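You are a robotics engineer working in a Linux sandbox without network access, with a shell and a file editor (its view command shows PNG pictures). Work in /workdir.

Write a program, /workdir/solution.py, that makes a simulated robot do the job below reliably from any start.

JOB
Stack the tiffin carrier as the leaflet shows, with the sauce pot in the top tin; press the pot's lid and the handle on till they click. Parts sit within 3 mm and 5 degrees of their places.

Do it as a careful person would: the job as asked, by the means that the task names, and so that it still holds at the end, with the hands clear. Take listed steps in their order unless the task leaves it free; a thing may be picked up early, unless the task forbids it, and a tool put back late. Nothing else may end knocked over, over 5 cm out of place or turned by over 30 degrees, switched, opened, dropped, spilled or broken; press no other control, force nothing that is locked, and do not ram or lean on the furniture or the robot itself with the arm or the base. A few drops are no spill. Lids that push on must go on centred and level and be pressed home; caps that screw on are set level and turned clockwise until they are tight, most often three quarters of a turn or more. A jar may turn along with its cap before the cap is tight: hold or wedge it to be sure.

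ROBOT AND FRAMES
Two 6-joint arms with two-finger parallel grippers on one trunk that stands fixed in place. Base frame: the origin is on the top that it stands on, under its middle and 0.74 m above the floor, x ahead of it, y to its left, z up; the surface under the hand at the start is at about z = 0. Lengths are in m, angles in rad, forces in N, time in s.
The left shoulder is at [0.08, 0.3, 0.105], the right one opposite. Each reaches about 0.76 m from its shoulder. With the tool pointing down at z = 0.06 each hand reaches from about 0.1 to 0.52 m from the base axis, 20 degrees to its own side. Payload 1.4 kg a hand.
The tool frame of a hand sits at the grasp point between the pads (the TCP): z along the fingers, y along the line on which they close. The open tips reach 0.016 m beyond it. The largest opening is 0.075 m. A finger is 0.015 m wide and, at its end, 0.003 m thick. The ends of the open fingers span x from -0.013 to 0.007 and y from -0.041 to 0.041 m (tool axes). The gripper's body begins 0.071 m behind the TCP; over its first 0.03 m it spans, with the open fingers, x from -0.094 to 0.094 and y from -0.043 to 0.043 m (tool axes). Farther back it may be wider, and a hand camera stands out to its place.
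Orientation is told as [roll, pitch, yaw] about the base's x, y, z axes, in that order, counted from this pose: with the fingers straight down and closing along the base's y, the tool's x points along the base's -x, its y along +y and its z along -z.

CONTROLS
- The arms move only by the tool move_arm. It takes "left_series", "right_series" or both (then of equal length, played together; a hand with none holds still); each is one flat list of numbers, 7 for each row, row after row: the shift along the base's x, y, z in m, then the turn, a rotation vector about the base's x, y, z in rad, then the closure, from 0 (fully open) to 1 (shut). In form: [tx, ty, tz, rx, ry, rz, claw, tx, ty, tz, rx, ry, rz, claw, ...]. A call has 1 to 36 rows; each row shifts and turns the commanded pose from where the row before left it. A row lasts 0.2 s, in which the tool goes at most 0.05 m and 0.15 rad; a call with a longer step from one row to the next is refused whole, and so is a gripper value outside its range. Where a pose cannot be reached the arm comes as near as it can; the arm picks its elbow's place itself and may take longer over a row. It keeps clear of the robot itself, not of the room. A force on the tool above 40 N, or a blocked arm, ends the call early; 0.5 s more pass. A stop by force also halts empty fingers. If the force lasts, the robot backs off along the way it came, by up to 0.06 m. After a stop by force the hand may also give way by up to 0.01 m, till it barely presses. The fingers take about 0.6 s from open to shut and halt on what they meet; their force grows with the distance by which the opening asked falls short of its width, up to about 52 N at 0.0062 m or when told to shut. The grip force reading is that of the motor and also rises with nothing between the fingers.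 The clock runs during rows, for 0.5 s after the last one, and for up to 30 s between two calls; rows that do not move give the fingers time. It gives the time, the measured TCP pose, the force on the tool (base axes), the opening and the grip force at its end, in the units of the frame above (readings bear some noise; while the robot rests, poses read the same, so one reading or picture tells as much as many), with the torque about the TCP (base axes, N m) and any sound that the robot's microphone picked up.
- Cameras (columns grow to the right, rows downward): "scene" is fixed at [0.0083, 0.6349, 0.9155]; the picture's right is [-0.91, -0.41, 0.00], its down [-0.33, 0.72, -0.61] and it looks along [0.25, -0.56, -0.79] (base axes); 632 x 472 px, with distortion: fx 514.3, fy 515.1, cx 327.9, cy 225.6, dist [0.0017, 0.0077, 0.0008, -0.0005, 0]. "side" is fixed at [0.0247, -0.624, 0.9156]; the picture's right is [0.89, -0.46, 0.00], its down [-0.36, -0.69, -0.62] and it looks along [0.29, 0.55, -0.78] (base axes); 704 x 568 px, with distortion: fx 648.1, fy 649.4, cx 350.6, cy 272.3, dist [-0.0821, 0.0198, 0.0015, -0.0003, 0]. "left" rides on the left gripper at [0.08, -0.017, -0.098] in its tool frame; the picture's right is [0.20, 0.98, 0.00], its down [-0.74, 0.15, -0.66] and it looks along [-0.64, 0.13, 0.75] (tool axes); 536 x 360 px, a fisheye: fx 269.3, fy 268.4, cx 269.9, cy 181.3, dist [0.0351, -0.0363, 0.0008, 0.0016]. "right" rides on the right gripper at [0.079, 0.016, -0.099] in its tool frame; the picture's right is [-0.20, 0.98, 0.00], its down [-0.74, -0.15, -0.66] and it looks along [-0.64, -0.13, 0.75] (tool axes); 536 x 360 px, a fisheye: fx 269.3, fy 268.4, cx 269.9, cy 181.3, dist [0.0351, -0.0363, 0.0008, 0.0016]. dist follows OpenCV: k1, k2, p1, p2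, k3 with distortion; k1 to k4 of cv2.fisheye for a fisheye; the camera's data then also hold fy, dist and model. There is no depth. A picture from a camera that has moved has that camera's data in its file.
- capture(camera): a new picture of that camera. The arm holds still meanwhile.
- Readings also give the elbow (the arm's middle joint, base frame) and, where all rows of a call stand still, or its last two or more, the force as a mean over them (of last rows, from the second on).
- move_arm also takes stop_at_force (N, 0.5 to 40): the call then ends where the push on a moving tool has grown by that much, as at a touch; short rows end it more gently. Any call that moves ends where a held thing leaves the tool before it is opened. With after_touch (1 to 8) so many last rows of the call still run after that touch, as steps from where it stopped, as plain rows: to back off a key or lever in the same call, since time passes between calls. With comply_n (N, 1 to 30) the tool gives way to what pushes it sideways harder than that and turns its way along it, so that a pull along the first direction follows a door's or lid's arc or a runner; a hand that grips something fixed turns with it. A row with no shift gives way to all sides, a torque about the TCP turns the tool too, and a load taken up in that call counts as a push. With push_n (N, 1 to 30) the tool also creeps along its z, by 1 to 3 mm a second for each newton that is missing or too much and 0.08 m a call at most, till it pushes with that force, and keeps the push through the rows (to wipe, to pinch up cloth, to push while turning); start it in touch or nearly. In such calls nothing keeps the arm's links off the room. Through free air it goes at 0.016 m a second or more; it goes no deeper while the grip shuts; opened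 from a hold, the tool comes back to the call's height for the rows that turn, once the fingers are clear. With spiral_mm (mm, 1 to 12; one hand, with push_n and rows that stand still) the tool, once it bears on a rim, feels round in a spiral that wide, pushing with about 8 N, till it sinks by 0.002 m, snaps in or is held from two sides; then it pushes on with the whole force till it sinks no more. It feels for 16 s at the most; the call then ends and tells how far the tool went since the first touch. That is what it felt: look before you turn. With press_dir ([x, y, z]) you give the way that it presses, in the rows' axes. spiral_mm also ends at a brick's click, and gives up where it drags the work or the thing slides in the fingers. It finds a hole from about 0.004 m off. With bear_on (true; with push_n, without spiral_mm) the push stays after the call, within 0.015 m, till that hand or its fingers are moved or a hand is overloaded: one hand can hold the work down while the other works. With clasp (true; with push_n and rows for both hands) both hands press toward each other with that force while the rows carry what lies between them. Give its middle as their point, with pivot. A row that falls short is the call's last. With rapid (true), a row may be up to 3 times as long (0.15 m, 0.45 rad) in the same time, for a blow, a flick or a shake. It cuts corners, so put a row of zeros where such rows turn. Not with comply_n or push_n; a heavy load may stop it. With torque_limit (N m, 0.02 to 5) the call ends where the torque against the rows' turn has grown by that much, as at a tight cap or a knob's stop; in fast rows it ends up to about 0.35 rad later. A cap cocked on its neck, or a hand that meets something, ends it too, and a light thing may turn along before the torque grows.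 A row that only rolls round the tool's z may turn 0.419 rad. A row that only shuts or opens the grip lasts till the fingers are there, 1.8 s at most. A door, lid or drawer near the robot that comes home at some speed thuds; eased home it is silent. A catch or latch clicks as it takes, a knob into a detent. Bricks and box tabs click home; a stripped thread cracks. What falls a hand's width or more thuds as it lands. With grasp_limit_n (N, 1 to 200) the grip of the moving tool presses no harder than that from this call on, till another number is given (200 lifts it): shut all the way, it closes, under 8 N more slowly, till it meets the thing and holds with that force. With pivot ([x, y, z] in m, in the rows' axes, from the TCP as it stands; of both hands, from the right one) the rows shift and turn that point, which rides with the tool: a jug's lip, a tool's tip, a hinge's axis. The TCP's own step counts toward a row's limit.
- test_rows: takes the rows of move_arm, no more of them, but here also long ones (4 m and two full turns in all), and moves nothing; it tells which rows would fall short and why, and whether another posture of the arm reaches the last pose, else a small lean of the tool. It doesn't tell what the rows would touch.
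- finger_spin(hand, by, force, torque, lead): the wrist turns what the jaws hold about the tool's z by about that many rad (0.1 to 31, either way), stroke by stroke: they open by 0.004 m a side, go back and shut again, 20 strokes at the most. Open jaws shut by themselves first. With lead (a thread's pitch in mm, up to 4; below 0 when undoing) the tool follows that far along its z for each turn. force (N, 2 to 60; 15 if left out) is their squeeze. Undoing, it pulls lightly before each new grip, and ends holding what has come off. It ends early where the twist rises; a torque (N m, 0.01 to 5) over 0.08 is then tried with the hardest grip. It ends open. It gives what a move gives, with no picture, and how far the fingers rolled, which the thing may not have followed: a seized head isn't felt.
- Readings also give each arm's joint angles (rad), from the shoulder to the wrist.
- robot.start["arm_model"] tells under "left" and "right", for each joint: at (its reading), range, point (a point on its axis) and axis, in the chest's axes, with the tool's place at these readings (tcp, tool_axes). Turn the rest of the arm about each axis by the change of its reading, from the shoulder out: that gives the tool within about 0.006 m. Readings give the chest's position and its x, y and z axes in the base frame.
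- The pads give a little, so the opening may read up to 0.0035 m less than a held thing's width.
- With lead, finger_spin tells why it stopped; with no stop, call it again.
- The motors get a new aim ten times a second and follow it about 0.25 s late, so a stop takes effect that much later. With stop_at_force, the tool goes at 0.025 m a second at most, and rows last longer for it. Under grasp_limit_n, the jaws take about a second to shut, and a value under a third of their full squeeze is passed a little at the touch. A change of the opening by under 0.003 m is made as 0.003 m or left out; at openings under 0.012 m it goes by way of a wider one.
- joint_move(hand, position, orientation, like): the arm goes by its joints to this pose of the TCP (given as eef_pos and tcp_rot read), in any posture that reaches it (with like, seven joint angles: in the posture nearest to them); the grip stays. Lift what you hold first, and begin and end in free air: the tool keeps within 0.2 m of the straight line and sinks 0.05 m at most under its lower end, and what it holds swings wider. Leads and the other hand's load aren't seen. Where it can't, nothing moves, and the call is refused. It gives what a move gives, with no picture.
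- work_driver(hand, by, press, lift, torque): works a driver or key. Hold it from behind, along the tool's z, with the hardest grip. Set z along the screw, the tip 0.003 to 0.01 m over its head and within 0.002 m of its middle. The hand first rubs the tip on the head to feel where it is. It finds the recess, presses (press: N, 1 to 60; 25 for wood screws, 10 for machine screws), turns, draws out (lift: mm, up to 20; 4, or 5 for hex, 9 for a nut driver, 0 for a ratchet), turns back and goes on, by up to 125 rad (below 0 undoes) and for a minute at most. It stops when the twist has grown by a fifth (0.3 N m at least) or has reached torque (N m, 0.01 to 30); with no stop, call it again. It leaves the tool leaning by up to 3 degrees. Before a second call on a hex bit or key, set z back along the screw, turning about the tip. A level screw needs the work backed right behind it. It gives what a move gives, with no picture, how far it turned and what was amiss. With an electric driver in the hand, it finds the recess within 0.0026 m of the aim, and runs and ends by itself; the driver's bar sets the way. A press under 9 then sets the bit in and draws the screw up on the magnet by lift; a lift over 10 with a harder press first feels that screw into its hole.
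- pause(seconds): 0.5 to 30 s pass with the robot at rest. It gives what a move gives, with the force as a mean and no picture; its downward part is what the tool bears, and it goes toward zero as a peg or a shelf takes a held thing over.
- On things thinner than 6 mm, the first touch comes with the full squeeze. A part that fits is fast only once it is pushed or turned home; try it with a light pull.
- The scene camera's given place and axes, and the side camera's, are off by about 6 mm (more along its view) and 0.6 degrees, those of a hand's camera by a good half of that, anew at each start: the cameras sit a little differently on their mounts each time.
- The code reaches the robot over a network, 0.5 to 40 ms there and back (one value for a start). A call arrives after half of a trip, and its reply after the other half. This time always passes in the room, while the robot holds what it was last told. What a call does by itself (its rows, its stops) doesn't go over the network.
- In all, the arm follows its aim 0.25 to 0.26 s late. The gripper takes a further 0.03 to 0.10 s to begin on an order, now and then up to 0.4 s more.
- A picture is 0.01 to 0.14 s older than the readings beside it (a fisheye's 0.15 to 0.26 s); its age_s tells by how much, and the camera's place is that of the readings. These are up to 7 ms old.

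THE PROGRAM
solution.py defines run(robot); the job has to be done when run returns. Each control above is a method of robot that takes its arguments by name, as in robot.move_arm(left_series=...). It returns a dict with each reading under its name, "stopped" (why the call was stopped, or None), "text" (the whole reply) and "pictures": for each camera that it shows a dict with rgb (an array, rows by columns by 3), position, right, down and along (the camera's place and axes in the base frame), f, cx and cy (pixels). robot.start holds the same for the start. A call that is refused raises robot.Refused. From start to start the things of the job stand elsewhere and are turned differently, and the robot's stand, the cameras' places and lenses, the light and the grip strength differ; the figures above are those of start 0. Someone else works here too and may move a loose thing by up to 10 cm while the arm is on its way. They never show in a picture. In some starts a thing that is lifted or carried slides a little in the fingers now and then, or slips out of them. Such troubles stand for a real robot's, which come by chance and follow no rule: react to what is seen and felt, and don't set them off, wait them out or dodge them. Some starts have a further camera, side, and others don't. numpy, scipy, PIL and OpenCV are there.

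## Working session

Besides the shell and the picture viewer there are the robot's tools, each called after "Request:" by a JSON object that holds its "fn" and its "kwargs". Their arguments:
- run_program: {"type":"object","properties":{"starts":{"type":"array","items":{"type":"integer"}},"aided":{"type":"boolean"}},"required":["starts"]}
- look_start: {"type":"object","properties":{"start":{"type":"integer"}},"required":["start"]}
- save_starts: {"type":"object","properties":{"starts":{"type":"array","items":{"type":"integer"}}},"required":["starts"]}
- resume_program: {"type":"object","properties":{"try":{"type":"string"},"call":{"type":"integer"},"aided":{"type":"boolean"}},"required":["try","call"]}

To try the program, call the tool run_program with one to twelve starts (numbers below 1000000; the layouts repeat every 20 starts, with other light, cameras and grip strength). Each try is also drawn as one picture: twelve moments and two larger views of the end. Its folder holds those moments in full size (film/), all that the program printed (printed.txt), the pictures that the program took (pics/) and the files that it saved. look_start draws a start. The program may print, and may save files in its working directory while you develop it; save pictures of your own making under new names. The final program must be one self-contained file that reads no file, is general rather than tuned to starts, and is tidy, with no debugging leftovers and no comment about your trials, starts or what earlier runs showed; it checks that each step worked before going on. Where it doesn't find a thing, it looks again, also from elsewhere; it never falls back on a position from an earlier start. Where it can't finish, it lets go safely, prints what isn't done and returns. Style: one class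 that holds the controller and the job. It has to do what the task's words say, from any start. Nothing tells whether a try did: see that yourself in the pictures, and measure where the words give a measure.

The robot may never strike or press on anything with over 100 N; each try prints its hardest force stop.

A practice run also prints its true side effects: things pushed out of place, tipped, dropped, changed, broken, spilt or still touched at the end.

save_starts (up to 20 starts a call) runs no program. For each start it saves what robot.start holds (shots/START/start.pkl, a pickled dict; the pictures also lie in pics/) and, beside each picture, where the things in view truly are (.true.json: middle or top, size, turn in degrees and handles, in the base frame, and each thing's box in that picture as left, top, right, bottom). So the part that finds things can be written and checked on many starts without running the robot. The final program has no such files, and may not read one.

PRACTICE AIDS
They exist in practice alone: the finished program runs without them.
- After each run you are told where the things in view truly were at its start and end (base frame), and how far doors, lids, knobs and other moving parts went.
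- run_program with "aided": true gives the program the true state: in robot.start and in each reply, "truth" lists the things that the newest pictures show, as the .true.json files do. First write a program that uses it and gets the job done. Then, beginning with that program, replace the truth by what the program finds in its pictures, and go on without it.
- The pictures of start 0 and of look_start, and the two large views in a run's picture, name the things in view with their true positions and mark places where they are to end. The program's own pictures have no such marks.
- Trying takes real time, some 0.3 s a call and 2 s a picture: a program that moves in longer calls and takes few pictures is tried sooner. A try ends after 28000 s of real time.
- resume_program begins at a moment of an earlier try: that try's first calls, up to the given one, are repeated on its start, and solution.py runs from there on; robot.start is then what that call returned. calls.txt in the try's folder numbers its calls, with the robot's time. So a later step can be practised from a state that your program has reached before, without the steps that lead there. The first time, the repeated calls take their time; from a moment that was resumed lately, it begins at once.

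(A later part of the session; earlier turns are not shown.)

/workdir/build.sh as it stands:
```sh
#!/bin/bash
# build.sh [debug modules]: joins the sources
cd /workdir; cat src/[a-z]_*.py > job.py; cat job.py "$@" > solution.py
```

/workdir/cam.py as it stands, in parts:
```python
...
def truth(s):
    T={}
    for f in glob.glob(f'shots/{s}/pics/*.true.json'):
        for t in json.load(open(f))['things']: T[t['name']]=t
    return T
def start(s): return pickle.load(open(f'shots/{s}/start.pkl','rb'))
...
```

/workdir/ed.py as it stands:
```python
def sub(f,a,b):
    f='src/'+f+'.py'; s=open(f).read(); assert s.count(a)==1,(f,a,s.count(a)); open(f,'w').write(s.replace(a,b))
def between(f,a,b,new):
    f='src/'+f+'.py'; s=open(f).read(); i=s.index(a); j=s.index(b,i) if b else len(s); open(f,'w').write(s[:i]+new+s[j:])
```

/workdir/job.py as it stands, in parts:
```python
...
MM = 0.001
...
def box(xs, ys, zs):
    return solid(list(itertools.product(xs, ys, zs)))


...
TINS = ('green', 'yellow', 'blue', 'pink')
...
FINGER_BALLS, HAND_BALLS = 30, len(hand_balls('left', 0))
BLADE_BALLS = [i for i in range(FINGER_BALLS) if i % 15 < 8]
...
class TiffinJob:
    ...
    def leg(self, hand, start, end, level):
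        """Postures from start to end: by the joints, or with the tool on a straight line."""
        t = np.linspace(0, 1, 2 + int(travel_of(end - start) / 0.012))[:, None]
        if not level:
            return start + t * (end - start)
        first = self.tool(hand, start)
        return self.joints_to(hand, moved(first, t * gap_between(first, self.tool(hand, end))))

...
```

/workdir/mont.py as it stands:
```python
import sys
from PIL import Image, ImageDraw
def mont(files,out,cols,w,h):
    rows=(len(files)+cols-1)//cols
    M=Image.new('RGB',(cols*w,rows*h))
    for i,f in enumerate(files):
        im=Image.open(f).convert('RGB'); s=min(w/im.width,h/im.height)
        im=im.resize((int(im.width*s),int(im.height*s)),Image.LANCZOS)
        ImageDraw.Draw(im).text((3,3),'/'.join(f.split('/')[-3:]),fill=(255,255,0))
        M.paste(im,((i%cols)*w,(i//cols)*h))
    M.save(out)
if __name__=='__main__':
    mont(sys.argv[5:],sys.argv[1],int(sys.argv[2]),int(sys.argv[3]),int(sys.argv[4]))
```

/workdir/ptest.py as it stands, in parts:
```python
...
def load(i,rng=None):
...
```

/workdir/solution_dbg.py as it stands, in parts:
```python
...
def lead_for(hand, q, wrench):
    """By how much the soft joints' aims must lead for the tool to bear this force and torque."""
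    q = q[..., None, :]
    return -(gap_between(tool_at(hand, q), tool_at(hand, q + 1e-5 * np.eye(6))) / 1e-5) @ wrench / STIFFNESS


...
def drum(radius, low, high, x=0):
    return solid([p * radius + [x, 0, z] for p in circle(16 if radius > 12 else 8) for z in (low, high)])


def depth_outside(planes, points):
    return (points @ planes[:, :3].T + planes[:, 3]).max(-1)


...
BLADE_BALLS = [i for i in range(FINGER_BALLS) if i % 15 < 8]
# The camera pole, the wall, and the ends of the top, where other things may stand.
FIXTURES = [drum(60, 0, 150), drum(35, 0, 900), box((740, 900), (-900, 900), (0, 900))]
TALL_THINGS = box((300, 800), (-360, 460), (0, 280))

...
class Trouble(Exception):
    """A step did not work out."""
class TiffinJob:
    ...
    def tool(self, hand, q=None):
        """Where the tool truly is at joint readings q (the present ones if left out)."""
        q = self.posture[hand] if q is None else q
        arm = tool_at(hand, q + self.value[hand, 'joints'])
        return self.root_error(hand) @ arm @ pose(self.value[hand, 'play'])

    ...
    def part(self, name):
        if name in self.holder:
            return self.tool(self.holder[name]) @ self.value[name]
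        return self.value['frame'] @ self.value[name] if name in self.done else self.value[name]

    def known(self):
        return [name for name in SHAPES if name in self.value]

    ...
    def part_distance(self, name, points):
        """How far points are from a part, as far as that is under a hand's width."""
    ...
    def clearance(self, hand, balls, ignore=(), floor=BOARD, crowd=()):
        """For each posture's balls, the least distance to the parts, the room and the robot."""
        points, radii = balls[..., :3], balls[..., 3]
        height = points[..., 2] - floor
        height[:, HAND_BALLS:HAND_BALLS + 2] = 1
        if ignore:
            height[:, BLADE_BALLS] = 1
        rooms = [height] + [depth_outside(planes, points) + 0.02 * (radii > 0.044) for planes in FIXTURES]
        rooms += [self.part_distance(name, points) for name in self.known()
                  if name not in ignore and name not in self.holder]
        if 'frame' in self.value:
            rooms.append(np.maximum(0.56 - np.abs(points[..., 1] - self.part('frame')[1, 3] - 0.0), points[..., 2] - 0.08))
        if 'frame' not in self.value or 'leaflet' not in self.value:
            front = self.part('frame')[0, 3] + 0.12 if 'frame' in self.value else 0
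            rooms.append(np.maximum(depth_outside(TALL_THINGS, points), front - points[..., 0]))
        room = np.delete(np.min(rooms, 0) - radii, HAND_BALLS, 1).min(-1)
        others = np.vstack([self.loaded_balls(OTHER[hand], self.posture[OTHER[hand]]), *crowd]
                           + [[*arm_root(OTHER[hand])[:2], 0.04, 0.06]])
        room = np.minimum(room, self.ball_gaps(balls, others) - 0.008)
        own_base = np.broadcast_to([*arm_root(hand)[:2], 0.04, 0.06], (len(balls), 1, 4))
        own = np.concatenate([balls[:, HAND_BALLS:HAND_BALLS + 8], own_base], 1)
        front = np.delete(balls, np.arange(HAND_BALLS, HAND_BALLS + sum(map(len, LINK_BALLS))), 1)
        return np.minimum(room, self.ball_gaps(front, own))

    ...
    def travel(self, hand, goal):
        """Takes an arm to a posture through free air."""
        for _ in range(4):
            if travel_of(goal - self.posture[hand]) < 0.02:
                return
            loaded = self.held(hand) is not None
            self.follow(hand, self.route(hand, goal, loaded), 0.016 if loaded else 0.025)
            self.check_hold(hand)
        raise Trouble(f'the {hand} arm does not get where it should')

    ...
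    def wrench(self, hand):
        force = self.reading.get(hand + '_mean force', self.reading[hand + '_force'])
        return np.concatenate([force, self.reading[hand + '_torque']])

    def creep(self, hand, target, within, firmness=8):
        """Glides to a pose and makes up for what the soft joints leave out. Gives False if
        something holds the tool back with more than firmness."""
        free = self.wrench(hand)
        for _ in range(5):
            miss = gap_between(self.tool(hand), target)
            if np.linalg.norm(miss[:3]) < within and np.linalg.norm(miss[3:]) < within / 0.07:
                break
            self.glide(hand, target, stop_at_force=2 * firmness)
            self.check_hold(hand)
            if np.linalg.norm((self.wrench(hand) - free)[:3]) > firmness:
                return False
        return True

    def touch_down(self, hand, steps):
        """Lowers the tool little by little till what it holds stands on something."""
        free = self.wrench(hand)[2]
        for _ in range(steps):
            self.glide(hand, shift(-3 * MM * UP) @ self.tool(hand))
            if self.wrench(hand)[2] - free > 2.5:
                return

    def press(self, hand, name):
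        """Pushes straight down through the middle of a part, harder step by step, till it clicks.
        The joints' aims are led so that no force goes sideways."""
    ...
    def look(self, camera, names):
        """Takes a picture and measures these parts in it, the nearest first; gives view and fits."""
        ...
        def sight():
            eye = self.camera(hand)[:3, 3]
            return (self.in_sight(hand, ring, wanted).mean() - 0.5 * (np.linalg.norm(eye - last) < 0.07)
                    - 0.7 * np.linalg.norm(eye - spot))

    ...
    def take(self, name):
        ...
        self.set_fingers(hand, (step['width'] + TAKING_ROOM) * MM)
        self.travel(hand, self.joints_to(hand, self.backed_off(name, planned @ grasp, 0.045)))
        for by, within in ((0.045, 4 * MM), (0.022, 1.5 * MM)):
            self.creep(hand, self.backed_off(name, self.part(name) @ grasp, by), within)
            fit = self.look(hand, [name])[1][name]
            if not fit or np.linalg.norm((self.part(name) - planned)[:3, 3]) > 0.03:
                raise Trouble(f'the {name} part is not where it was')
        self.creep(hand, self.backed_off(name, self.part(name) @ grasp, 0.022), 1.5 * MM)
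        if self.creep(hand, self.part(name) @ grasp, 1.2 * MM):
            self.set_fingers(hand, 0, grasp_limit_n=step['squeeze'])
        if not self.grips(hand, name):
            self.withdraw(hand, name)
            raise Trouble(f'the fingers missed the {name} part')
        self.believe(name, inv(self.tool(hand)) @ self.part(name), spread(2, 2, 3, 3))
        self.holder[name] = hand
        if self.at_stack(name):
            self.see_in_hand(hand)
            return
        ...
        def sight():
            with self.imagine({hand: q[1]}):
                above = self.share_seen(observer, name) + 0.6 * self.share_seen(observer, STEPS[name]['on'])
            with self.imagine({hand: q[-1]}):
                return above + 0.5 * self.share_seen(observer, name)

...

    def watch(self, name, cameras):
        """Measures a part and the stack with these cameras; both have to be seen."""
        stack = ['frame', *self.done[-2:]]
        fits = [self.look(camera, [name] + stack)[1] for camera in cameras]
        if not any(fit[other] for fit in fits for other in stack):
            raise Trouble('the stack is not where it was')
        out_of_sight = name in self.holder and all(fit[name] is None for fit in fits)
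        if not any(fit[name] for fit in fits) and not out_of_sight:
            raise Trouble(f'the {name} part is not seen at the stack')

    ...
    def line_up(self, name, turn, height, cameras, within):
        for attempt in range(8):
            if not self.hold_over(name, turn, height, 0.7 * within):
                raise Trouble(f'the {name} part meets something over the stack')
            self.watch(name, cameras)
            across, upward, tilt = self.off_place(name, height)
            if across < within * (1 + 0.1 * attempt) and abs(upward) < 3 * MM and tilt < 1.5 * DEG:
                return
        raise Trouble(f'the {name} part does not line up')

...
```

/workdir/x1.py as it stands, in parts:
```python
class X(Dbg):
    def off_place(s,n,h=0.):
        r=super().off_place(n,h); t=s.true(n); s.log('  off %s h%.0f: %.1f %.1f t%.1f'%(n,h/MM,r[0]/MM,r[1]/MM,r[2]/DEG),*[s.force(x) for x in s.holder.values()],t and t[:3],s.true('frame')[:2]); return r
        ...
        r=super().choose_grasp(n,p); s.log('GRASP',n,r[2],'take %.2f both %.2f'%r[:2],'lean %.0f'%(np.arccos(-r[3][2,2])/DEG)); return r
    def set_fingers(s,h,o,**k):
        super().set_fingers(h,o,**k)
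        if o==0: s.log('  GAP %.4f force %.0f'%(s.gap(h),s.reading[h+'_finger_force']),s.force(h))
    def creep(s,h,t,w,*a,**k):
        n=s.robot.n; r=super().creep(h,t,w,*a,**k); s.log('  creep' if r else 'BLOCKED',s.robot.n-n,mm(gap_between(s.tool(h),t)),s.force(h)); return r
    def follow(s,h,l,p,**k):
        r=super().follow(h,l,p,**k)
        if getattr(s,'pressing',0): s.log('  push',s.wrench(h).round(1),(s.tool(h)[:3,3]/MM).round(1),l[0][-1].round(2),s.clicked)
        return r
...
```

Request:
{"fn": "resume_program", "kwargs": {"try": "016_start306", "call": 306}}

```text
start 306: the program ran to its end; ended at 530 s after 10 calls; force stops 0; side effects: none; picture: runs/018_start306/film.png
truly, at the start (base frame, m): green tiffin tin middle [0.555, -0.246, 0.029], turned 86.0 degrees; yellow tiffin tin middle [0.233, 0.283, 0.031], turned -175.0 degrees; blue tiffin tin middle [0.215, -0.006, 0.029], turned 86.0 degrees; pink tiffin tin middle [0.473, 0.508, 0.031], turned 179.0 degrees; white sauce pot middle [0.494, 0.374, 0.022], turned 140.0 degrees; cream tiffin cover middle [0.47, 0.265, 0.022], turned -90.0 degrees; red pot lid middle [0.402, -0.235, 0.016], turned -58.0 degrees; tiffin handle middle [0.403, -0.108, 0.019], turned -72.0 degrees; tiffin frame middle [0.405, 0.1, 0.113], turned -90.0 degrees; grey drying board middle [0.385, 0.1, 0.004], turned -90.0 degrees; label feeder middle [0.321, -0.55, 0.038], turned -90.0 degrees; delivery label middle [0.295, -0.55, 0.075], turned -90.0 degrees; tiffin carrier leaflet middle [0.637, 0.1, 0.133], turned -90.0 degrees; prawn dumpling pack middle [0.125, -0.565, 0.02], turned -87.0 degrees
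truly, at the end (base frame, m): green tiffin tin middle [0.405, 0.1, 0.035], turned 90.0 degrees; yellow tiffin tin middle [0.405, 0.099, 0.076], turned 89.0 degrees; blue tiffin tin middle [0.168, 0.064, 0.023], turned 57.0 degrees; pink tiffin tin middle [0.473, 0.508, 0.031], turned 179.0 degrees; white sauce pot middle [0.494, 0.374, 0.022], turned 140.0 degrees; cream tiffin cover middle [0.47, 0.265, 0.022], turned -90.0 degrees; red pot lid middle [0.402, -0.235, 0.016], turned -58.0 degrees; tiffin handle middle [0.403, -0.108, 0.019], turned -72.0 degrees; grey drying board middle [0.385, 0.1, 0.004], turned -90.0 degrees; delivery label middle [0.295, -0.55, 0.075], turned -90.0 degrees; tiffin frame middle [0.405, 0.099, 0.113], turned -91.0 degrees; label feeder middle [0.321, -0.55, 0.038], turned -90.0 degrees; prawn dumpling pack middle [0.125, -0.565, 0.02], turned -87.0 degrees; chicken dumpling pack middle [0.025, -0.565, 0.02], turned -87.0 degrees
[0, 0, -0.02] every row is in reach
[0, 0, -0.04] every row is in reach
[-0.02, 0, 0] every row is in reach
[-0.04, 0, 0] every row is in reach
[-0.07, 0, 0] left hand would fall short: row 1 (row 1: the arm would meet the robot's body; short by 0.014 m and 0.0 rad; no clear posture reaches the last pose from here)
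[0, -0.03, 0] every row is in reach
[-0.04, -0.03, 0] every row is in reach
[-0.04, -0.03, 0.1] every row is in reach
[0.02, 0, -0.03] every row is in reach
[0.04, 0, -0.03] every row is in reach
```

```bash
cd /workdir && cat > solution.py <<'E'
import numpy as np
def run(robot):
    for d in ([0,.02,0],[0,.04,0],[0,.06,0],[0,.08,0],[0,.11,0],[0,0,-.07],[0,.04,-.04]):
        r=robot.test_rows(left_series=d+[0,0,0,0.76])
        print(d,r['text'][:160].replace('\n',' '))
    for d in ([0,0,.005],[0,0,.005],[0,0,-.005],[0,0,-.005],[0,0,-.005],[0,0,-.005],[0,0,-.005],[0,0,-.003]):
        r=robot.move_arm(left_series=d+[0,0,0,0.76]+[0]*6+[.76],stop_at_force=16)
        print(d,r['left_eef_pos'],r['left_force'],r['left_torque'],r['stopped'])
E
```

```text
(no output)
```

Request:
{"fn": "resume_program", "kwargs": {"try": "016_start306", "call": 306}}

```text
start 306: the program ran to its end; ended at 538 s after 15 calls; force stops 0; side effects: none; picture: runs/019_start306/film.png
truly, at the start (base frame, m): green tiffin tin middle [0.555, -0.246, 0.029], turned 86.0 degrees; yellow tiffin tin middle [0.233, 0.283, 0.031], turned -175.0 degrees; blue tiffin tin middle [0.215, -0.006, 0.029], turned 86.0 degrees; pink tiffin tin middle [0.473, 0.508, 0.031], turned 179.0 degrees; white sauce pot middle [0.494, 0.374, 0.022], turned 140.0 degrees; cream tiffin cover middle [0.47, 0.265, 0.022], turned -90.0 degrees; red pot lid middle [0.402, -0.235, 0.016], turned -58.0 degrees; tiffin handle middle [0.403, -0.108, 0.019], turned -72.0 degrees; tiffin frame middle [0.405, 0.1, 0.113], turned -90.0 degrees; grey drying board middle [0.385, 0.1, 0.004], turned -90.0 degrees; label feeder middle [0.321, -0.55, 0.038], turned -90.0 degrees; delivery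 label middle [0.295, -0.55, 0.075], turned -90.0 degrees; tiffin carrier leaflet middle [0.637, 0.1, 0.133], turned -90.0 degrees; prawn dumpling pack middle [0.125, -0.565, 0.02], turned -87.0 degrees
truly, at the end (base frame, m): green tiffin tin middle [0.405, 0.1, 0.035], turned 90.0 degrees; yellow tiffin tin middle [0.405, 0.099, 0.076], turned 89.0 degrees; blue tiffin tin middle [0.168, 0.064, 0.023], turned 57.0 degrees; pink tiffin tin middle [0.473, 0.508, 0.031], turned 179.0 degrees; white sauce pot middle [0.494, 0.374, 0.022], turned 140.0 degrees; cream tiffin cover middle [0.47, 0.265, 0.022], turned -90.0 degrees; red pot lid middle [0.402, -0.235, 0.016], turned -58.0 degrees; tiffin handle middle [0.403, -0.108, 0.019], turned -72.0 degrees; grey drying board middle [0.385, 0.1, 0.004], turned -90.0 degrees; delivery label middle [0.295, -0.55, 0.075], turned -90.0 degrees; tiffin frame middle [0.405, 0.099, 0.113], turned -91.0 degrees; label feeder middle [0.321, -0.55, 0.038], turned -90.0 degrees; prawn dumpling pack middle [0.125, -0.565, 0.02], turned -87.0 degrees; chicken dumpling pack middle [0.025, -0.565, 0.02], turned -87.0 degrees
[0, 0.02, 0] every row is in reach
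[0, 0.04, 0] every row is in reach
[0, 0.06, 0] every row is in reach
[0, 0.08, 0] left hand would fall short: row 1 (row 1: the arm would meet the robot's body; short by 0.023 m and 0.0 rad; no clear posture reaches the last pose from here; i
[0, 0.11, 0] left hand would fall short: row 1 (row 1: the arm would meet the robot's body; short by 0.054 m and 0.0 rad; no clear posture reaches the last pose from here; i
[0, 0, -0.07] every row is in reach
[0, 0.04, -0.04] left hand would fall short: row 1 (row 1: the arm would meet the robot's body; short by 0.036 m and 0.0 rad; no clear posture reaches the last pose from here; i
[0, 0, 0.005] [0.0949, 0.0338, 0.0772] [0.5, 0.1, -0.2] [0.01, -0.03, 0.02] None
[0, 0, 0.005] [0.0951, 0.0334, 0.083] [-0.3, -0.7, -1.1] [-0.04, 0.0, 0.02] None
[0, 0, -0.005] [0.0953, 0.0331, 0.0812] [0.9, 0.6, 0.2] [0.0, -0.02, -0.03] None
[0, 0, -0.005] [0.0954, 0.033, 0.0752] [0.0, -0.5, 0.4] [0.0, 0.0, 0.02] None
[0, 0, -0.005] [0.0952, 0.0337, 0.0741] [0.5, -0.5, -0.7] [0.02, -0.01, -0.01] stopped in row 2 (left hand): the arm was blocked (hand on the robot's body); the commanded pose is now the measured one
[0, 0, -0.005] [0.0947, 0.0347, 0.0738] [0.5, 0.3, -0.7] [0.03, -0.02, 0.03] stopped in row 2 (left hand): the arm was blocked (hand on the robot's body); the commanded pose is now the measured one
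[0, 0, -0.005] [0.0941, 0.0353, 0.073] [-0.1, -0.2, -0.2] [-0.03, -0.01, -0.01] stopped in row 2 (left hand): the arm was blocked (hand on the robot's body); the commanded pose is now the measured one
[0, 0, -0.003] [0.0939, 0.0351, 0.0729] [0.9, 0.5, 5.8] [0.58, 0.22, -0.11] None
```

```bash
cd /workdir && python -c "
import json;d=json.load(open('runs/017_start306/pics/351_left.json'));print(d['position'],d['along'])"; cat > solution.py <<'E'
import numpy as np
from scipy.spatial.transform import Rotation as R
def run(robot):
    p=np.array(robot.start['left_eef_pos']); r0=R.from_euler('xyz',robot.start['left_tcp_rot'])
    rot=(R.from_euler('xyz',[0,-0.35,-1.57])*r0.inv()).as_rotvec()
    for z in (0.016,0.035,0.05,0.07,0.1):
        print('z',z)
        for x in (0.14,0.11,0.08,0.05,0.02,-0.02):
            line=''
            for y in (0.1,0.07,0.04,0,-0.04,-0.08,-0.11,-0.14,-0.17,-0.2):
                t=robot.test_rows(left_series=list(np.array([x,y,z])-p)+list(rot)+[1])['text']
                line+='.' if 'every' in t else 'B' if "robot's body" in t else 'o' if 'other' in t else 'r'
            print('%5.2f'%x,line)
E
```

```text
[0.0432, 0.1509, 0.0745] [0.4073, -0.9127, 0.0313]
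```

Request:
{"fn": "resume_program", "kwargs": {"try": "016_start306", "call": 306}}

```text
start 306: the program ran to its end; ended at 534 s after 300 calls; force stops 0; side effects: none; picture: runs/020_start306/film.png
truly, at the start (base frame, m): green tiffin tin middle [0.555, -0.246, 0.029], turned 86.0 degrees; yellow tiffin tin middle [0.233, 0.283, 0.031], turned -175.0 degrees; blue tiffin tin middle [0.215, -0.006, 0.029], turned 86.0 degrees; pink tiffin tin middle [0.473, 0.508, 0.031], turned 179.0 degrees; white sauce pot middle [0.494, 0.374, 0.022], turned 140.0 degrees; cream tiffin cover middle [0.47, 0.265, 0.022], turned -90.0 degrees; red pot lid middle [0.402, -0.235, 0.016], turned -58.0 degrees; tiffin handle middle [0.403, -0.108, 0.019], turned -72.0 degrees; tiffin frame middle [0.405, 0.1, 0.113], turned -90.0 degrees; grey drying board middle [0.385, 0.1, 0.004], turned -90.0 degrees; label feeder middle [0.321, -0.55, 0.038], turned -90.0 degrees; delivery label middle [0.295, -0.55, 0.075], turned -90.0 degrees; tiffin carrier leaflet middle [0.637, 0.1, 0.133], turned -90.0 degrees; prawn dumpling pack middle [0.125, -0.565, 0.02], turned -87.0 degrees
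truly, at the end (base frame, m): green tiffin tin middle [0.405, 0.1, 0.035], turned 90.0 degrees; yellow tiffin tin middle [0.405, 0.099, 0.076], turned 89.0 degrees; blue tiffin tin middle [0.168, 0.064, 0.023], turned 57.0 degrees; pink tiffin tin middle [0.473, 0.508, 0.031], turned 179.0 degrees; white sauce pot middle [0.494, 0.374, 0.022], turned 140.0 degrees; cream tiffin cover middle [0.47, 0.265, 0.022], turned -90.0 degrees; red pot lid middle [0.402, -0.235, 0.016], turned -58.0 degrees; tiffin handle middle [0.403, -0.108, 0.019], turned -72.0 degrees; grey drying board middle [0.385, 0.1, 0.004], turned -90.0 degrees; delivery label middle [0.295, -0.55, 0.075], turned -90.0 degrees; tiffin frame middle [0.405, 0.099, 0.113], turned -91.0 degrees; label feeder middle [0.321, -0.55, 0.038], turned -90.0 degrees; prawn dumpling pack middle [0.125, -0.565, 0.02], turned -87.0 degrees; chicken dumpling pack middle [0.025, -0.565, 0.02], turned -87.0 degrees
z 0.016
 0.14 .........o
 0.11 ........BB
 0.08 ........BB
 0.05 .BBBBBBBBB
 0.02 .BBBBBBBBB
-0.02 .BBBBBBBBB
z 0.035
 0.14 .........o
 0.11 .........B
 0.08 B.......BB
 0.05 .BBBBBBBBB
 0.02 .BBBBBBBBB
-0.02 .BBBBBBBBB
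z 0.05
 0.14 .........o
 0.11 .........B
 0.08 ........BB
 0.05 ..BBB...BB
 0.02 .BBBBBBBBB
-0.02 .BBBBBBBBB
z 0.07
 0.14 ........oo
 0.11 .........o
 0.08 .........B
 0.05 ...B.....B
 0.02 .BBBBBBBBB
-0.02 .BBBBBBBBB
z 0.1
 0.14 .........o
 0.11 .........o
 0.08 ..........
 0.05 .........o
 0.02 .BBBB.BBBB
-0.02 .BBBBBBBBB
```

```bash
cd /workdir && export OMP_NUM_THREADS=1 && cat > e1.py <<'E'
from ed import *
sub('a_geo','''# The camera pole, the wall, and the ends of the top, where other things may stand.
FIXTURES = [drum(60, 0, 150), drum(35, 0, 900), box((740, 900), (-900, 900), (0, 900))]
''','''# The trunk between the arms, its pole and the wall; and where the leaflet may stand.
FIXTURES = [box((-100, 80), (-300, 300), (0, 80)), drum(70, 0, 130), drum(35, 0, 900),
            box((740, 900), (-900, 900), (0, 900))]
''')
between('d_plan','''        height = points[..., 2] - floor
''','''        if 'frame' not in self.value or 'leaflet' not''','''        height = points[..., 2] - floor
        if ignore:
            height[:, BLADE_BALLS] = 1
        rooms = np.min([height] + [depth_outside(planes, points) + 0.02 * (radii > 0.044) for planes in FIXTURES], 0)
        rooms[:, HAND_BALLS:HAND_BALLS + 2] = 1
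        rooms = [rooms] + [self.part_distance(name, points) for name in self.known()
                           if name not in ignore and name not in self.holder]
        if 'frame' in self.value:
            rooms.append(np.maximum(0.56 - np.abs(points[..., 1] - self.part('frame')[1, 3]), points[..., 2] - 0.08))
''')
sub('e_move','''            if np.linalg.norm((self.wrench(hand) - free)[:3]) > firmness:
                return False
        return True
''','''            if np.linalg.norm((self.wrench(hand) - free)[:3]) > firmness:
                self.relieve(hand, self.posture[hand], free)
                return False
        return True

    def relieve(self, hand, aim, free):
        """Takes back the joints' aims till the tool barely presses on what it has met."""
        for _ in range(4):
            felt = self.wrench(hand) - free
            if np.linalg.norm(felt[:3]) < 3.5:
                return
            last, aim = aim, aim - 0.8 * lead_for(hand, self.posture[hand], felt)
            self.follow(hand, [self.leg(hand, last, aim, False)], 0.012)
''')
between('e_move','''        for _ in range(4):
            felt = self.wrench(hand) - free
            if felt[2] < 3.5:''','''
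    def set_fingers''','''        self.relieve(hand, aim, free)
''')
sub('g_job','''        if self.creep(hand, self.part(name) @ grasp, 1.2 * MM):
''','''        self.creep(hand, self.part(name) @ grasp, 1.2 * MM, 5)
        if np.linalg.norm((self.part(name) @ grasp - self.tool(hand))[:3, 3]) < 6.5 * MM:
''')
between('g_job','''    def watch(''','''        out_of_sight =''','''    def watch(self, name, cameras, closely=False):
        """Measures a part and the stack with these cameras; closely, the stack has to be in sight."""
        stack = list(dict.fromkeys(['frame', *self.done[:len(TINS)][-2:], *self.done[-1:]]))
        fits = [self.look(camera, [name] + stack)[1] for camera in cameras]
        sightings = [fit[other] for fit in fits for other in stack]
        if not any(sightings) and (closely or False in sightings):
            raise Trouble('the stack is not where it was')
''')
sub('g_job','''            self.watch(name, cameras)
            across, upward, tilt = self.off_place(name, height)
''','''            self.watch(name, cameras, closely=True)
            across, upward, tilt = self.off_place(name, height)
''')
E
python e1.py && ./build.sh dbg.py x1.py && python ptest.py 1; grep -n -B14 -A6 "TROUBLE" runs/016_start308/log.txt | cut -c1-150 | sed -n 1,75p
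```

```text
 0 R 0.97 33|R 0.98 33|R 0.30 27|L 0.97 30|L 0.49 25|R 0.47 25|L 0.96 30|R 0.91 55 4s
 1 R 0.93 42|L 0.90 30|L 0.91 30|L 0.94 30|L 0.48 25|L 0.48 30|L 0.96 25|L 0.93 90 3s
 2 R 0.97 33|R 0.97 33|R 0.92 33|L 0.96 33|L 0.39 30|R 0.47 30|L 0.96 30|R 0.45 55 3s
 3 R 0.91 42|L 0.07 24|L 0.92 33|L 0.94 27|L 0.48 25|L 0.49 40|L 0.96 25|R 0.92 90 3s
 4 R 0.95 42|L 0.90 30|L 0.95 33|L 0.94 27|L 0.48 25|L 0.49 40|L 0.96 25|L 0.77 57 3s
 5 R 0.94 33|R 0.98 42|R 0.93 33|L 0.93 33|L 0.39 30|R 0.47 30|L 0.96 30|R 0.45 55 3s
 6 R 0.95 42|L 0.94 30|L 0.94 33|L 0.96 27|L 0.48 25|R 0.47 40|L 0.96 25|R 0.86 90 3s
 7 R 0.98 42|L 0.92 30|R 0.93 42|L 0.97 27|L 0.48 25|R 0.47 40|L 0.96 25|L 0.77 57 3s
 8 R 0.95 36|R 0.92 42|L 0.96 30|L 0.93 30|L 0.51 20|R 0.48 30|L 0.96 25|R 0.87 99 4s
 9 R 0.97 33|R 0.34 45|R 0.97 33|L 0.95 33|L 0.39 30|R 0.47 30|L 0.96 30|R 0.89 90 3s
10 R 0.96 39|L 0.96 30|L 0.96 33|L 0.93 33|L 0.48 25|R 0.47 35|L 0.96 30|L 0.74 56 3s
11 R 0.95 36|R 0.94 36|L 0.96 33|L 0.94 27|L 0.51 20|R 0.48 30|L 0.96 25|R 0.93 55 4s
12 R 0.98 36|L 0.06 27|R 0.93 36|L 0.92 27|L 0.58 20|R 0.48 35|L 0.96 25|R 0.89 55 4s
13 R 0.98 36|L 0.91 30|L 0.98 36|L 0.94 30|L 0.48 25|R 0.47 35|L 0.96 30|L 0.74 56 3s
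14 R 0.98 39|L 0.91 36|L 0.98 36|L 0.97 33|L 0.39 30|R 0.47 30|L 0.96 30|R 0.89 90 3s
15 R 0.96 39|L 0.92 33|R 0.95 33|L 0.97 33|L 0.39 30|R 0.47 30|L 0.96 30|R 0.45 55 4s
16 R 0.98 36|R 0.94 45|R 0.95 33|L 0.97 33|L 0.39 30|R 0.47 30|L 0.96 30|R-11.40 90 (0.87) 4s
17 R 0.97 33|L 0.96 33|L 0.96 33|L 0.97 33|L 0.39 30|R 0.47 30|L 0.96 30|L 0.77 82 4s
18 R 0.98 36|L 0.92 30|R 0.94 42|L 0.96 30|L 0.48 25|R 0.47 35|L 0.96 30|L 0.74 56 3s
19 R 0.95 42|L 0.93 36|R 0.91 42|L 0.97 27|L 0.48 25|R 0.47 40|L 0.96 25|R 0.80 80 3s
683-[717|1628] route right 1 0.0s
684-[721|1631] PIC 149 right
685-[721|1632]      handle sup 0.72 sh 0.97 sur 8 e[ 9.9 -4.3 -3.8] y-0.2 t96/95
686-[721|1632] GRASP handle right take 0.62 both 0.62 lean 70
687-[723|1634] route right 1 0.0s
688-[726|1636]   creep 0 [-0.8  0.9 -1.9 -0.1 -0.2 -0.2] [-0.5  0.7 -0.1]
689-[727|1637] PIC 150 right
690-[727|1637]      handle sup 0.79 sh 0.69 sur 15 e[ 9.5 -4.3 -3.4] y-0.4 t95/95
691-[729|1639]   creep 2 [ 1.1 -0.8  0.  -0.3 -0.2  0.1] [ 1.  -1.2 -0.5]
692-[730|1639] PIC 151 right
693-[730|1640]      handle sup 0.74 sh 0.67 sur 6 e[ 9.4 -4.3 -3.3] y-0.4 t95/95
694-[730|1640]   creep 0 [ 0.3 -1.1  0.5 -0.2 -0.2  0.1] [ 1.  -1.2 -0.5]
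695-[734|1651] BLOCKED 4 [ 1.9 -0.6 -3.  -0.2  0.  -0.3] [-4.6 -1.6  8.8]
696-[738|1660] BLOCKED 2 [-2.8  1.5  8.2  0.5 -0.3  0.3] [-0.1  0.1 -0.5]
697:[738|1660] TROUBLE the fingers missed the handle part
698-[738|1660] FIND handle
699-[740|1661] route right 1 0.0s
700-[743|1664] PIC 152 right
701-[743|1664]      handle sup 0.67 sh 0.96 sur 5 e[ 9.2 -4.3 -3.2] y-0.4 t95/95
702-[743|1665] GRASP handle right take 0.62 both 0.62 lean 70
703-[745|1666] route right 1 0.0s
704-[747|1668]   creep 0 [ 0.3 -0.3 -1.  -0.1  0.2 -0.2] [-0.6  0.5  0. ]
705-[748|1668] PIC 153 right
706-[748|1669]      handle sup 0.76 sh 0.70 sur 2 e[ 9.2 -4.3 -3.1] y-0.4 t95/95
707-[750|1671]   creep 2 [ 0.1 -0.4 -1.1 -0.2  0.4 -0.1] [-0.6  0.5  0.2]
708-[751|1671] PIC 154 right
709-[751|1671]      handle sup 0.73 sh 0.67 sur 3 e[ 9.1 -4.3 -3.1] y-0.4 t95/95
710-[751|1671]   creep 0 [-0.3 -0.1 -0.8 -0.2  0.3 -0.2] [-0.6  0.5  0.2]
711-[755|1681] BLOCKED 4 [ 0.5  0.2 -3.   0.  -0.1 -0.1] [-3.2 -3.   8. ]
712-[761|1691]   creep 4 [0.5 0.5 0.4 0.1 0.1 0.3] [ 1.  -0.1 -0.1]
713:[761|1691] TROUBLE the fingers missed the handle part
714-[761|1691] FIND handle
715-[763|1692] route right 1 0.0s
716-[766|1695] PIC 155 right
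717-[766|1695]      handle sup 0.72 sh 0.97 sur 9 e[ 9.1 -4.3 -3.1] y-0.5 t95/95
718-[766|1696] GRASP handle right take 0.62 both 0.62 lean 70
719-[768|1698] route right 1 0.0s
720-[770|1700]   creep 0 [ 0.1 -0.5 -3.7  0.4  0.5 -0.3] [ 0.2 -0.3  0.8]
721-[771|1700] PIC 156 right
722-[771|1700]      handle sup 0.76 sh 0.69 sur 3 e[ 9.1 -4.3 -3. ] y-0.6 t95/95
723-[773|1702]   creep 2 [-0.9  0.3 -0.1 -0.1 -0.   0.4] [-0.7  0.3  0.3]
724-[774|1703] PIC 157 right
725-[774|1703]      handle sup 0.79 sh 0.66 sur 3 e[ 9.  -4.3 -2.9] y-0.5 t95/95
726-[774|1703]   creep 0 [-1.3  0.1  0.4 -0.2 -0.   0.5] [-0.7  0.3  0.3]
727-[782|1722] BLOCKED 8 [ 0.6 -0.9 -2.7 -0.2  0.3 -0.3] [-3.1 -1.2  8.4]
728-[786|1731] BLOCKED 2 [ 0.4  1.8  9.6  0.8 -0.5  0.3] [ 0.  -0.6  0.1]
729:[786|1731] TROUBLE the fingers missed the handle part
730-[786|1731] FIND handle
731-[788|1732] route right 1 0.0s
732-[791|1736] PIC 158 right
733-[791|1736]      handle sup 0.71 sh 0.97 sur 4 e[ 9.1 -4.3 -3. ] y-0.5 t95/95
734-[791|1736] GRASP handle right take 0.63 both 0.63 lean 70
735-[793|1738] route right 1 0.0s
736-[795|1740]   creep 0 [-0.6  1.7 -2.2 -0.2  0.2 -0. ] [-0.5 -1.  -0.9]
737-[796|1741] PIC 159 right
738-[796|1741]      handle sup 0.80 sh 0.68 sur 7 e[ 9.1 -4.3 -2.9] y-0.6 t95/95
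739-[800|1744]   creep 4 [-0.1 -0.9 -0.   0.2  0.2  0.2] [ 0.6 -0.3  0.7]
740-[801|1745] PIC 160 right
741-[801|1745]      handle sup 0.74 sh 0.68 sur 6 e[ 9.  -4.3 -2.9] y-0.6 t95/95
742-[801|1745]   creep 0 [-0.5 -1.   0.6  0.   0.1  0.2] [ 0.6 -0.3  0.7]
743-[807|1759] BLOCKED 6 [ 0.7  0.2 -2.6  0.2 -0.1 -0.4] [-5.2 -3.7  8. ]
744-[811|1768] BLOCKED 2 [ 0.2 -1.3  9.8 -0.1 -0.5  0.2] [ 0.4  1.3 -0.6]
745:[811|1768] TROUBLE the fingers missed the handle part
746-[811|1768] FIND handle
747-[813|1769] route right 1 0.0s
748-[816|1772] PIC 161 right
749-[816|1772]      handle sup 0.67 sh 0.97 sur 7 e[ 9.1 -4.2 -3. ] y-0.6 t95/95
750-[816|1772] GRASP handle right take 0.63 both 0.63 lean 70
751-[818|1774] route right 1 0.0s
752-[820|1776]   creep 0 [-1.9 -1.1 -2.5  0.1  0.4 -0. ] [-0.1 -0.4 -0.4]
753-[821|1777] PIC 162 right
754-[821|1777]      handle sup 0.77 sh 0.70 sur 5 e[ 9.1 -4.2 -2.9] y-0.7 t95/95
755-[823|1779]   creep 2 [0.6 0.7 0.2 0.2 0.3 0.1] [ 0.  -0.6  0.3]
756-[824|1779] PIC 163 right
757-[824|1779]      handle sup 0.74 sh 0.66 sur 5 e[ 9.1 -4.2 -2.9] y-0.6 t95/95
```

```bash
cd /workdir && export OMP_NUM_THREADS=1 && cat > e1.py <<'E'
from ed import *
sub('e_move','''            if np.linalg.norm((self.wrench(hand) - free)[:3]) > firmness:
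''','''            force = self.wrench(hand)[:3]
            if min(np.linalg.norm(force - free[:3]), np.linalg.norm(force)) > firmness:
''')
E
python e1.py && ./build.sh dbg.py x1.py; grep -n "TROUBLE\|GAP\|GRASP\|heard\|DONE" runs/016_start309/log.txt | cut -c1-150 | head -40; grep -n -B22 -A30 "slipped" runs/016_start309/log.txt | cut -c1-130 | tail -54
```

```text
65:[56|114] GRASP green right take 0.96 both 0.96 lean 33
75:[78|132]   GAP 0.0034 force 52 [ 0.  -0.7  0.9]
158:[149|274] DONE green ([0.406, 0.001, 0.035], -90.0, 0, [0.012, 0.057])
169:[156|287] GRASP yellow right take 0.98 both 0.96 lean 45
180:[196|320]   GAP 0.0029 force 52 [ 0.5 -0.5 -0.3]
188:[205|340] TROUBLE the stack is not where it was
280:[295|568] DONE yellow ([0.405, 0.001, 0.076], -91.0, 0, [0.053, 0.098])
289:[303|588] GRASP blue right take 0.98 both 0.97 lean 33
299:[320|619]   GAP 0.0024 force 52 [0.1 2.  1. ]
381:[401|924] DONE blue ([0.405, -0.001, 0.117], 89.0, 0, [0.094, 0.139])
389:[407|940] GRASP pink left take 0.94 both 0.94 lean 36
399:[440|988]   GAP 0.0034 force 52 [0.7 0.  1.1]
488:[535|1230] DONE pink ([0.406, 0.0, 0.158], -90.0, 0, [0.135, 0.18])
495:[542|1241] GRASP pot left take 0.98 both 0.31 lean 30
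505:[556|1257]   GAP 0.0382 force 18 [-1.1  0.   0.6]
511:[564|1287]    ! move_arm {'stopped': 'stopped in row 16 (left hand): the held thing left the tool; the commanded pose is now the measured one', 'h
512:[568|1291] TROUBLE the pot part slipped out of the fingers
618:[664|1420] TROUBLE the pot part is not to be found
724:[753|1544] TROUBLE the pot part is not to be found
827:[847|1665] TROUBLE the pot part is not to be found
939:[934|1778] TROUBLE the pot part is not to be found
1045:[1021|1901] TROUBLE the pot part is not to be found
1157:[1115|2021] TROUBLE the pot part is not to be found
1388:[1345|2218] TROUBLE the pot part is not to be found
490-[535|1230] route right 1 0.0s
491-[539|1236] route left 2 0.1s
492-[542|1241] PIC 107 left
493-[542|1241]      pot sup 0.93 sh 0.70 sur 16 e[10.3  7.2  0.6] t1/0
494-[542|1241]      green sup 0.67 sh 0.31 sur 9 e[ 9.3  7.4 -0.9] y-0.1 t0/0
495-[542|1241] GRASP pot left take 0.98 both 0.31 lean 30
496-[544|1243] route left 1 0.0s
497-[546|1245]   creep 0 [ 1.7 -1.2  1.9 -0.3 -0.3  0.1] [-1.2  0.   0. ]
498-[547|1246] PIC 108 left
499-[547|1246]      pot sup 0.92 sh 0.72 sur 10 e[10.1  7.   0.7] t1/0
500-[549|1248]   creep 2 [-0.5 -0.  -1.   0.2  0.2  0. ] [-1.  -0.6 -0.6]
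501-[550|1248] PIC 109 left
502-[550|1249]      pot sup 0.93 sh 0.72 sur 19 e[10.3  7.   0.4] t1/0
503-[552|1250]   creep 2 [-0.1 -0.1  0.2 -0.1  0.2 -0.2] [0.2 0.5 0.4]
504-[554|1251]   creep 2 [ 0.9 -0.1  0.1  0.2 -0.  -0.2] [ 0.2 -1.3 -0.3]
505-[556|1257]   GAP 0.0382 force 18 [-1.1  0.   0.6]
506-[559|1264] PIC 110 left
507-[559|1264]      pot sup 0.87 sh 0.49 sur 4 e[12.7  9.8 -1.4] t0/1
508-[559|1265] route right 1 0.0s
509-[562|1274] OBS ['right', 'left']
510-[562|1274] route left 2 0.7s
511-[564|1287]    ! move_arm {'stopped': 'stopped in row 16 (left hand): the held thing left the tool; the commanded pose is now t
512:[568|1291] TROUBLE the pot part slipped out of the fingers
513-[568|1291] FIND pot
514-[568|1291] route right 1 0.0s
515-[573|1296] route left 1 0.0s
516-[576|1300] PIC 111 left
517-[576|1300]      yellow sup 0.70 sh 0.29 sur 1 e[ 9.6  8.4 -0.3] y-0.0 t0/0
518-[576|1300]      green sup 0.57 sh 0.35 sur 5 e[ 9.4  7.7 -0.8] y-0.2 t0/0
519-[576|1301]      cover sup 0.91 sh 0.59 sur 1 e[ 9.2  7.3 -0.3] t0/0
520-[576|1301]      frame sup 0.71 sh 0.25 sur 12 e[ 9.2  7.2 -0.6] y-0.5 t0/0
521-[576|1301]      handle sup 0.55 sh 0.85 sur 18 e[ 8.   8.2 -1.1] y-0.4 t95/95
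522-[576|1301] route left 1 0.0s
523-[580|1306] PIC 112 left
524-[580|1306]      pink sup 0.71 sh 0.32 sur 3 e[ 7.7  7.9 -0.7] y-0.4 t0/0
525-[580|1306]      yellow sup 0.88 sh 0.23 sur 10 e[ 9.2  8.8 -0.5] y-0.0 t0/0
526-[580|1307]      cover sup 0.91 sh 0.94 sur 5 e[10.   7.  -0.2] t0/0
527-[580|1307] route left 1 0.0s
528-[583|1311] PIC 113 scene
529-[584|1312] PIC 114 side
530-[584|1312] route right 1 0.0s
531-[588|1316] PIC 115 right
532-[588|1316]      lid sup 0.93 sh 1.00 sur 5 e[ 6.2  7.8 -0.3] t2/0
533-[588|1317]      handle sup 0.78 sh 0.64 sur 1 e[ 7.7  8.2 -1.2] y-0.5 t95/95
534-[588|1318] route right 1 0.0s
535-[591|1322] PIC 116 right
536-[591|1322]      lid sup 0.93 sh 1.00 sur 6 e[ 6.4  7.8 -0.2] t2/0
537-[591|1323]      pink sup 0.90 sh 0.37 sur 1 e[ 7.8  8.6 -1. ] y-0.3 t0/0
538-[591|1323]      blue sup 0.79 sh 0.49 sur 23 e[ 8.7  7.6 -0.7] y0.2 t0/0
539-[591|1323]      handle sup 0.75 sh 0.98 sur 2 e[ 7.8  8.1 -1.2] y-0.5 t95/95
540-[591|1323]      yellow sup 0.62 sh 0.27 sur 3 e[ 9.1  8.6 -0.6] y-0.0 t0/0
541-[591|1323]      green sup 0.77 sh 0.36 sur 2 e[ 8.9  7.9 -1.1] y-0.2 t0/0
542-[591|1325] route right 1 0.0s
```

```bash
cd /workdir && export OMP_NUM_THREADS=1 && sed -n 511p runs/016_start309/log.txt | cut -c1-600; python - <<'E'
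from rp import *
for k in (110,111):
    J,v=load('runs/016_start309',k); print(J.truth['white sauce pot'], J.part('pot')[:3,3].round(3))
E
python mont.py v/a.png 3 600 403 runs/016_start309/o11[1-2].jpg runs/016_start309/o114.jpg runs/016_start309/o11[7-9].jpg
```

```text
[564|1287]    ! move_arm {'stopped': 'stopped in row 16 (left hand): the held thing left the tool; the commanded pose is now the measured one', 'heard': 'thud', 'stopped in row 16 (left hand)': 'the held thing left the tool; the commanded pose is now the measured one'}
{'name': 'white sauce pot', 'centre': [0.333, 0.391, 0.072], 'size': [0.045, 0.045, 0.027], 'yaw': -75.0, 'tilt': 1, 'foot_top_z': [0.059, 0.086], 'at': 559} [0.343 0.399 0.059]
{'name': 'white sauce pot', 'centre': [0.337, 0.045, 0.03], 'size': [0.045, 0.045, 0.027], 'yaw': -126.0, 'tilt': 100, 'foot_top_z': [0.003, 0.058], 'at': 576} [0.327 0.066 0.008]
```

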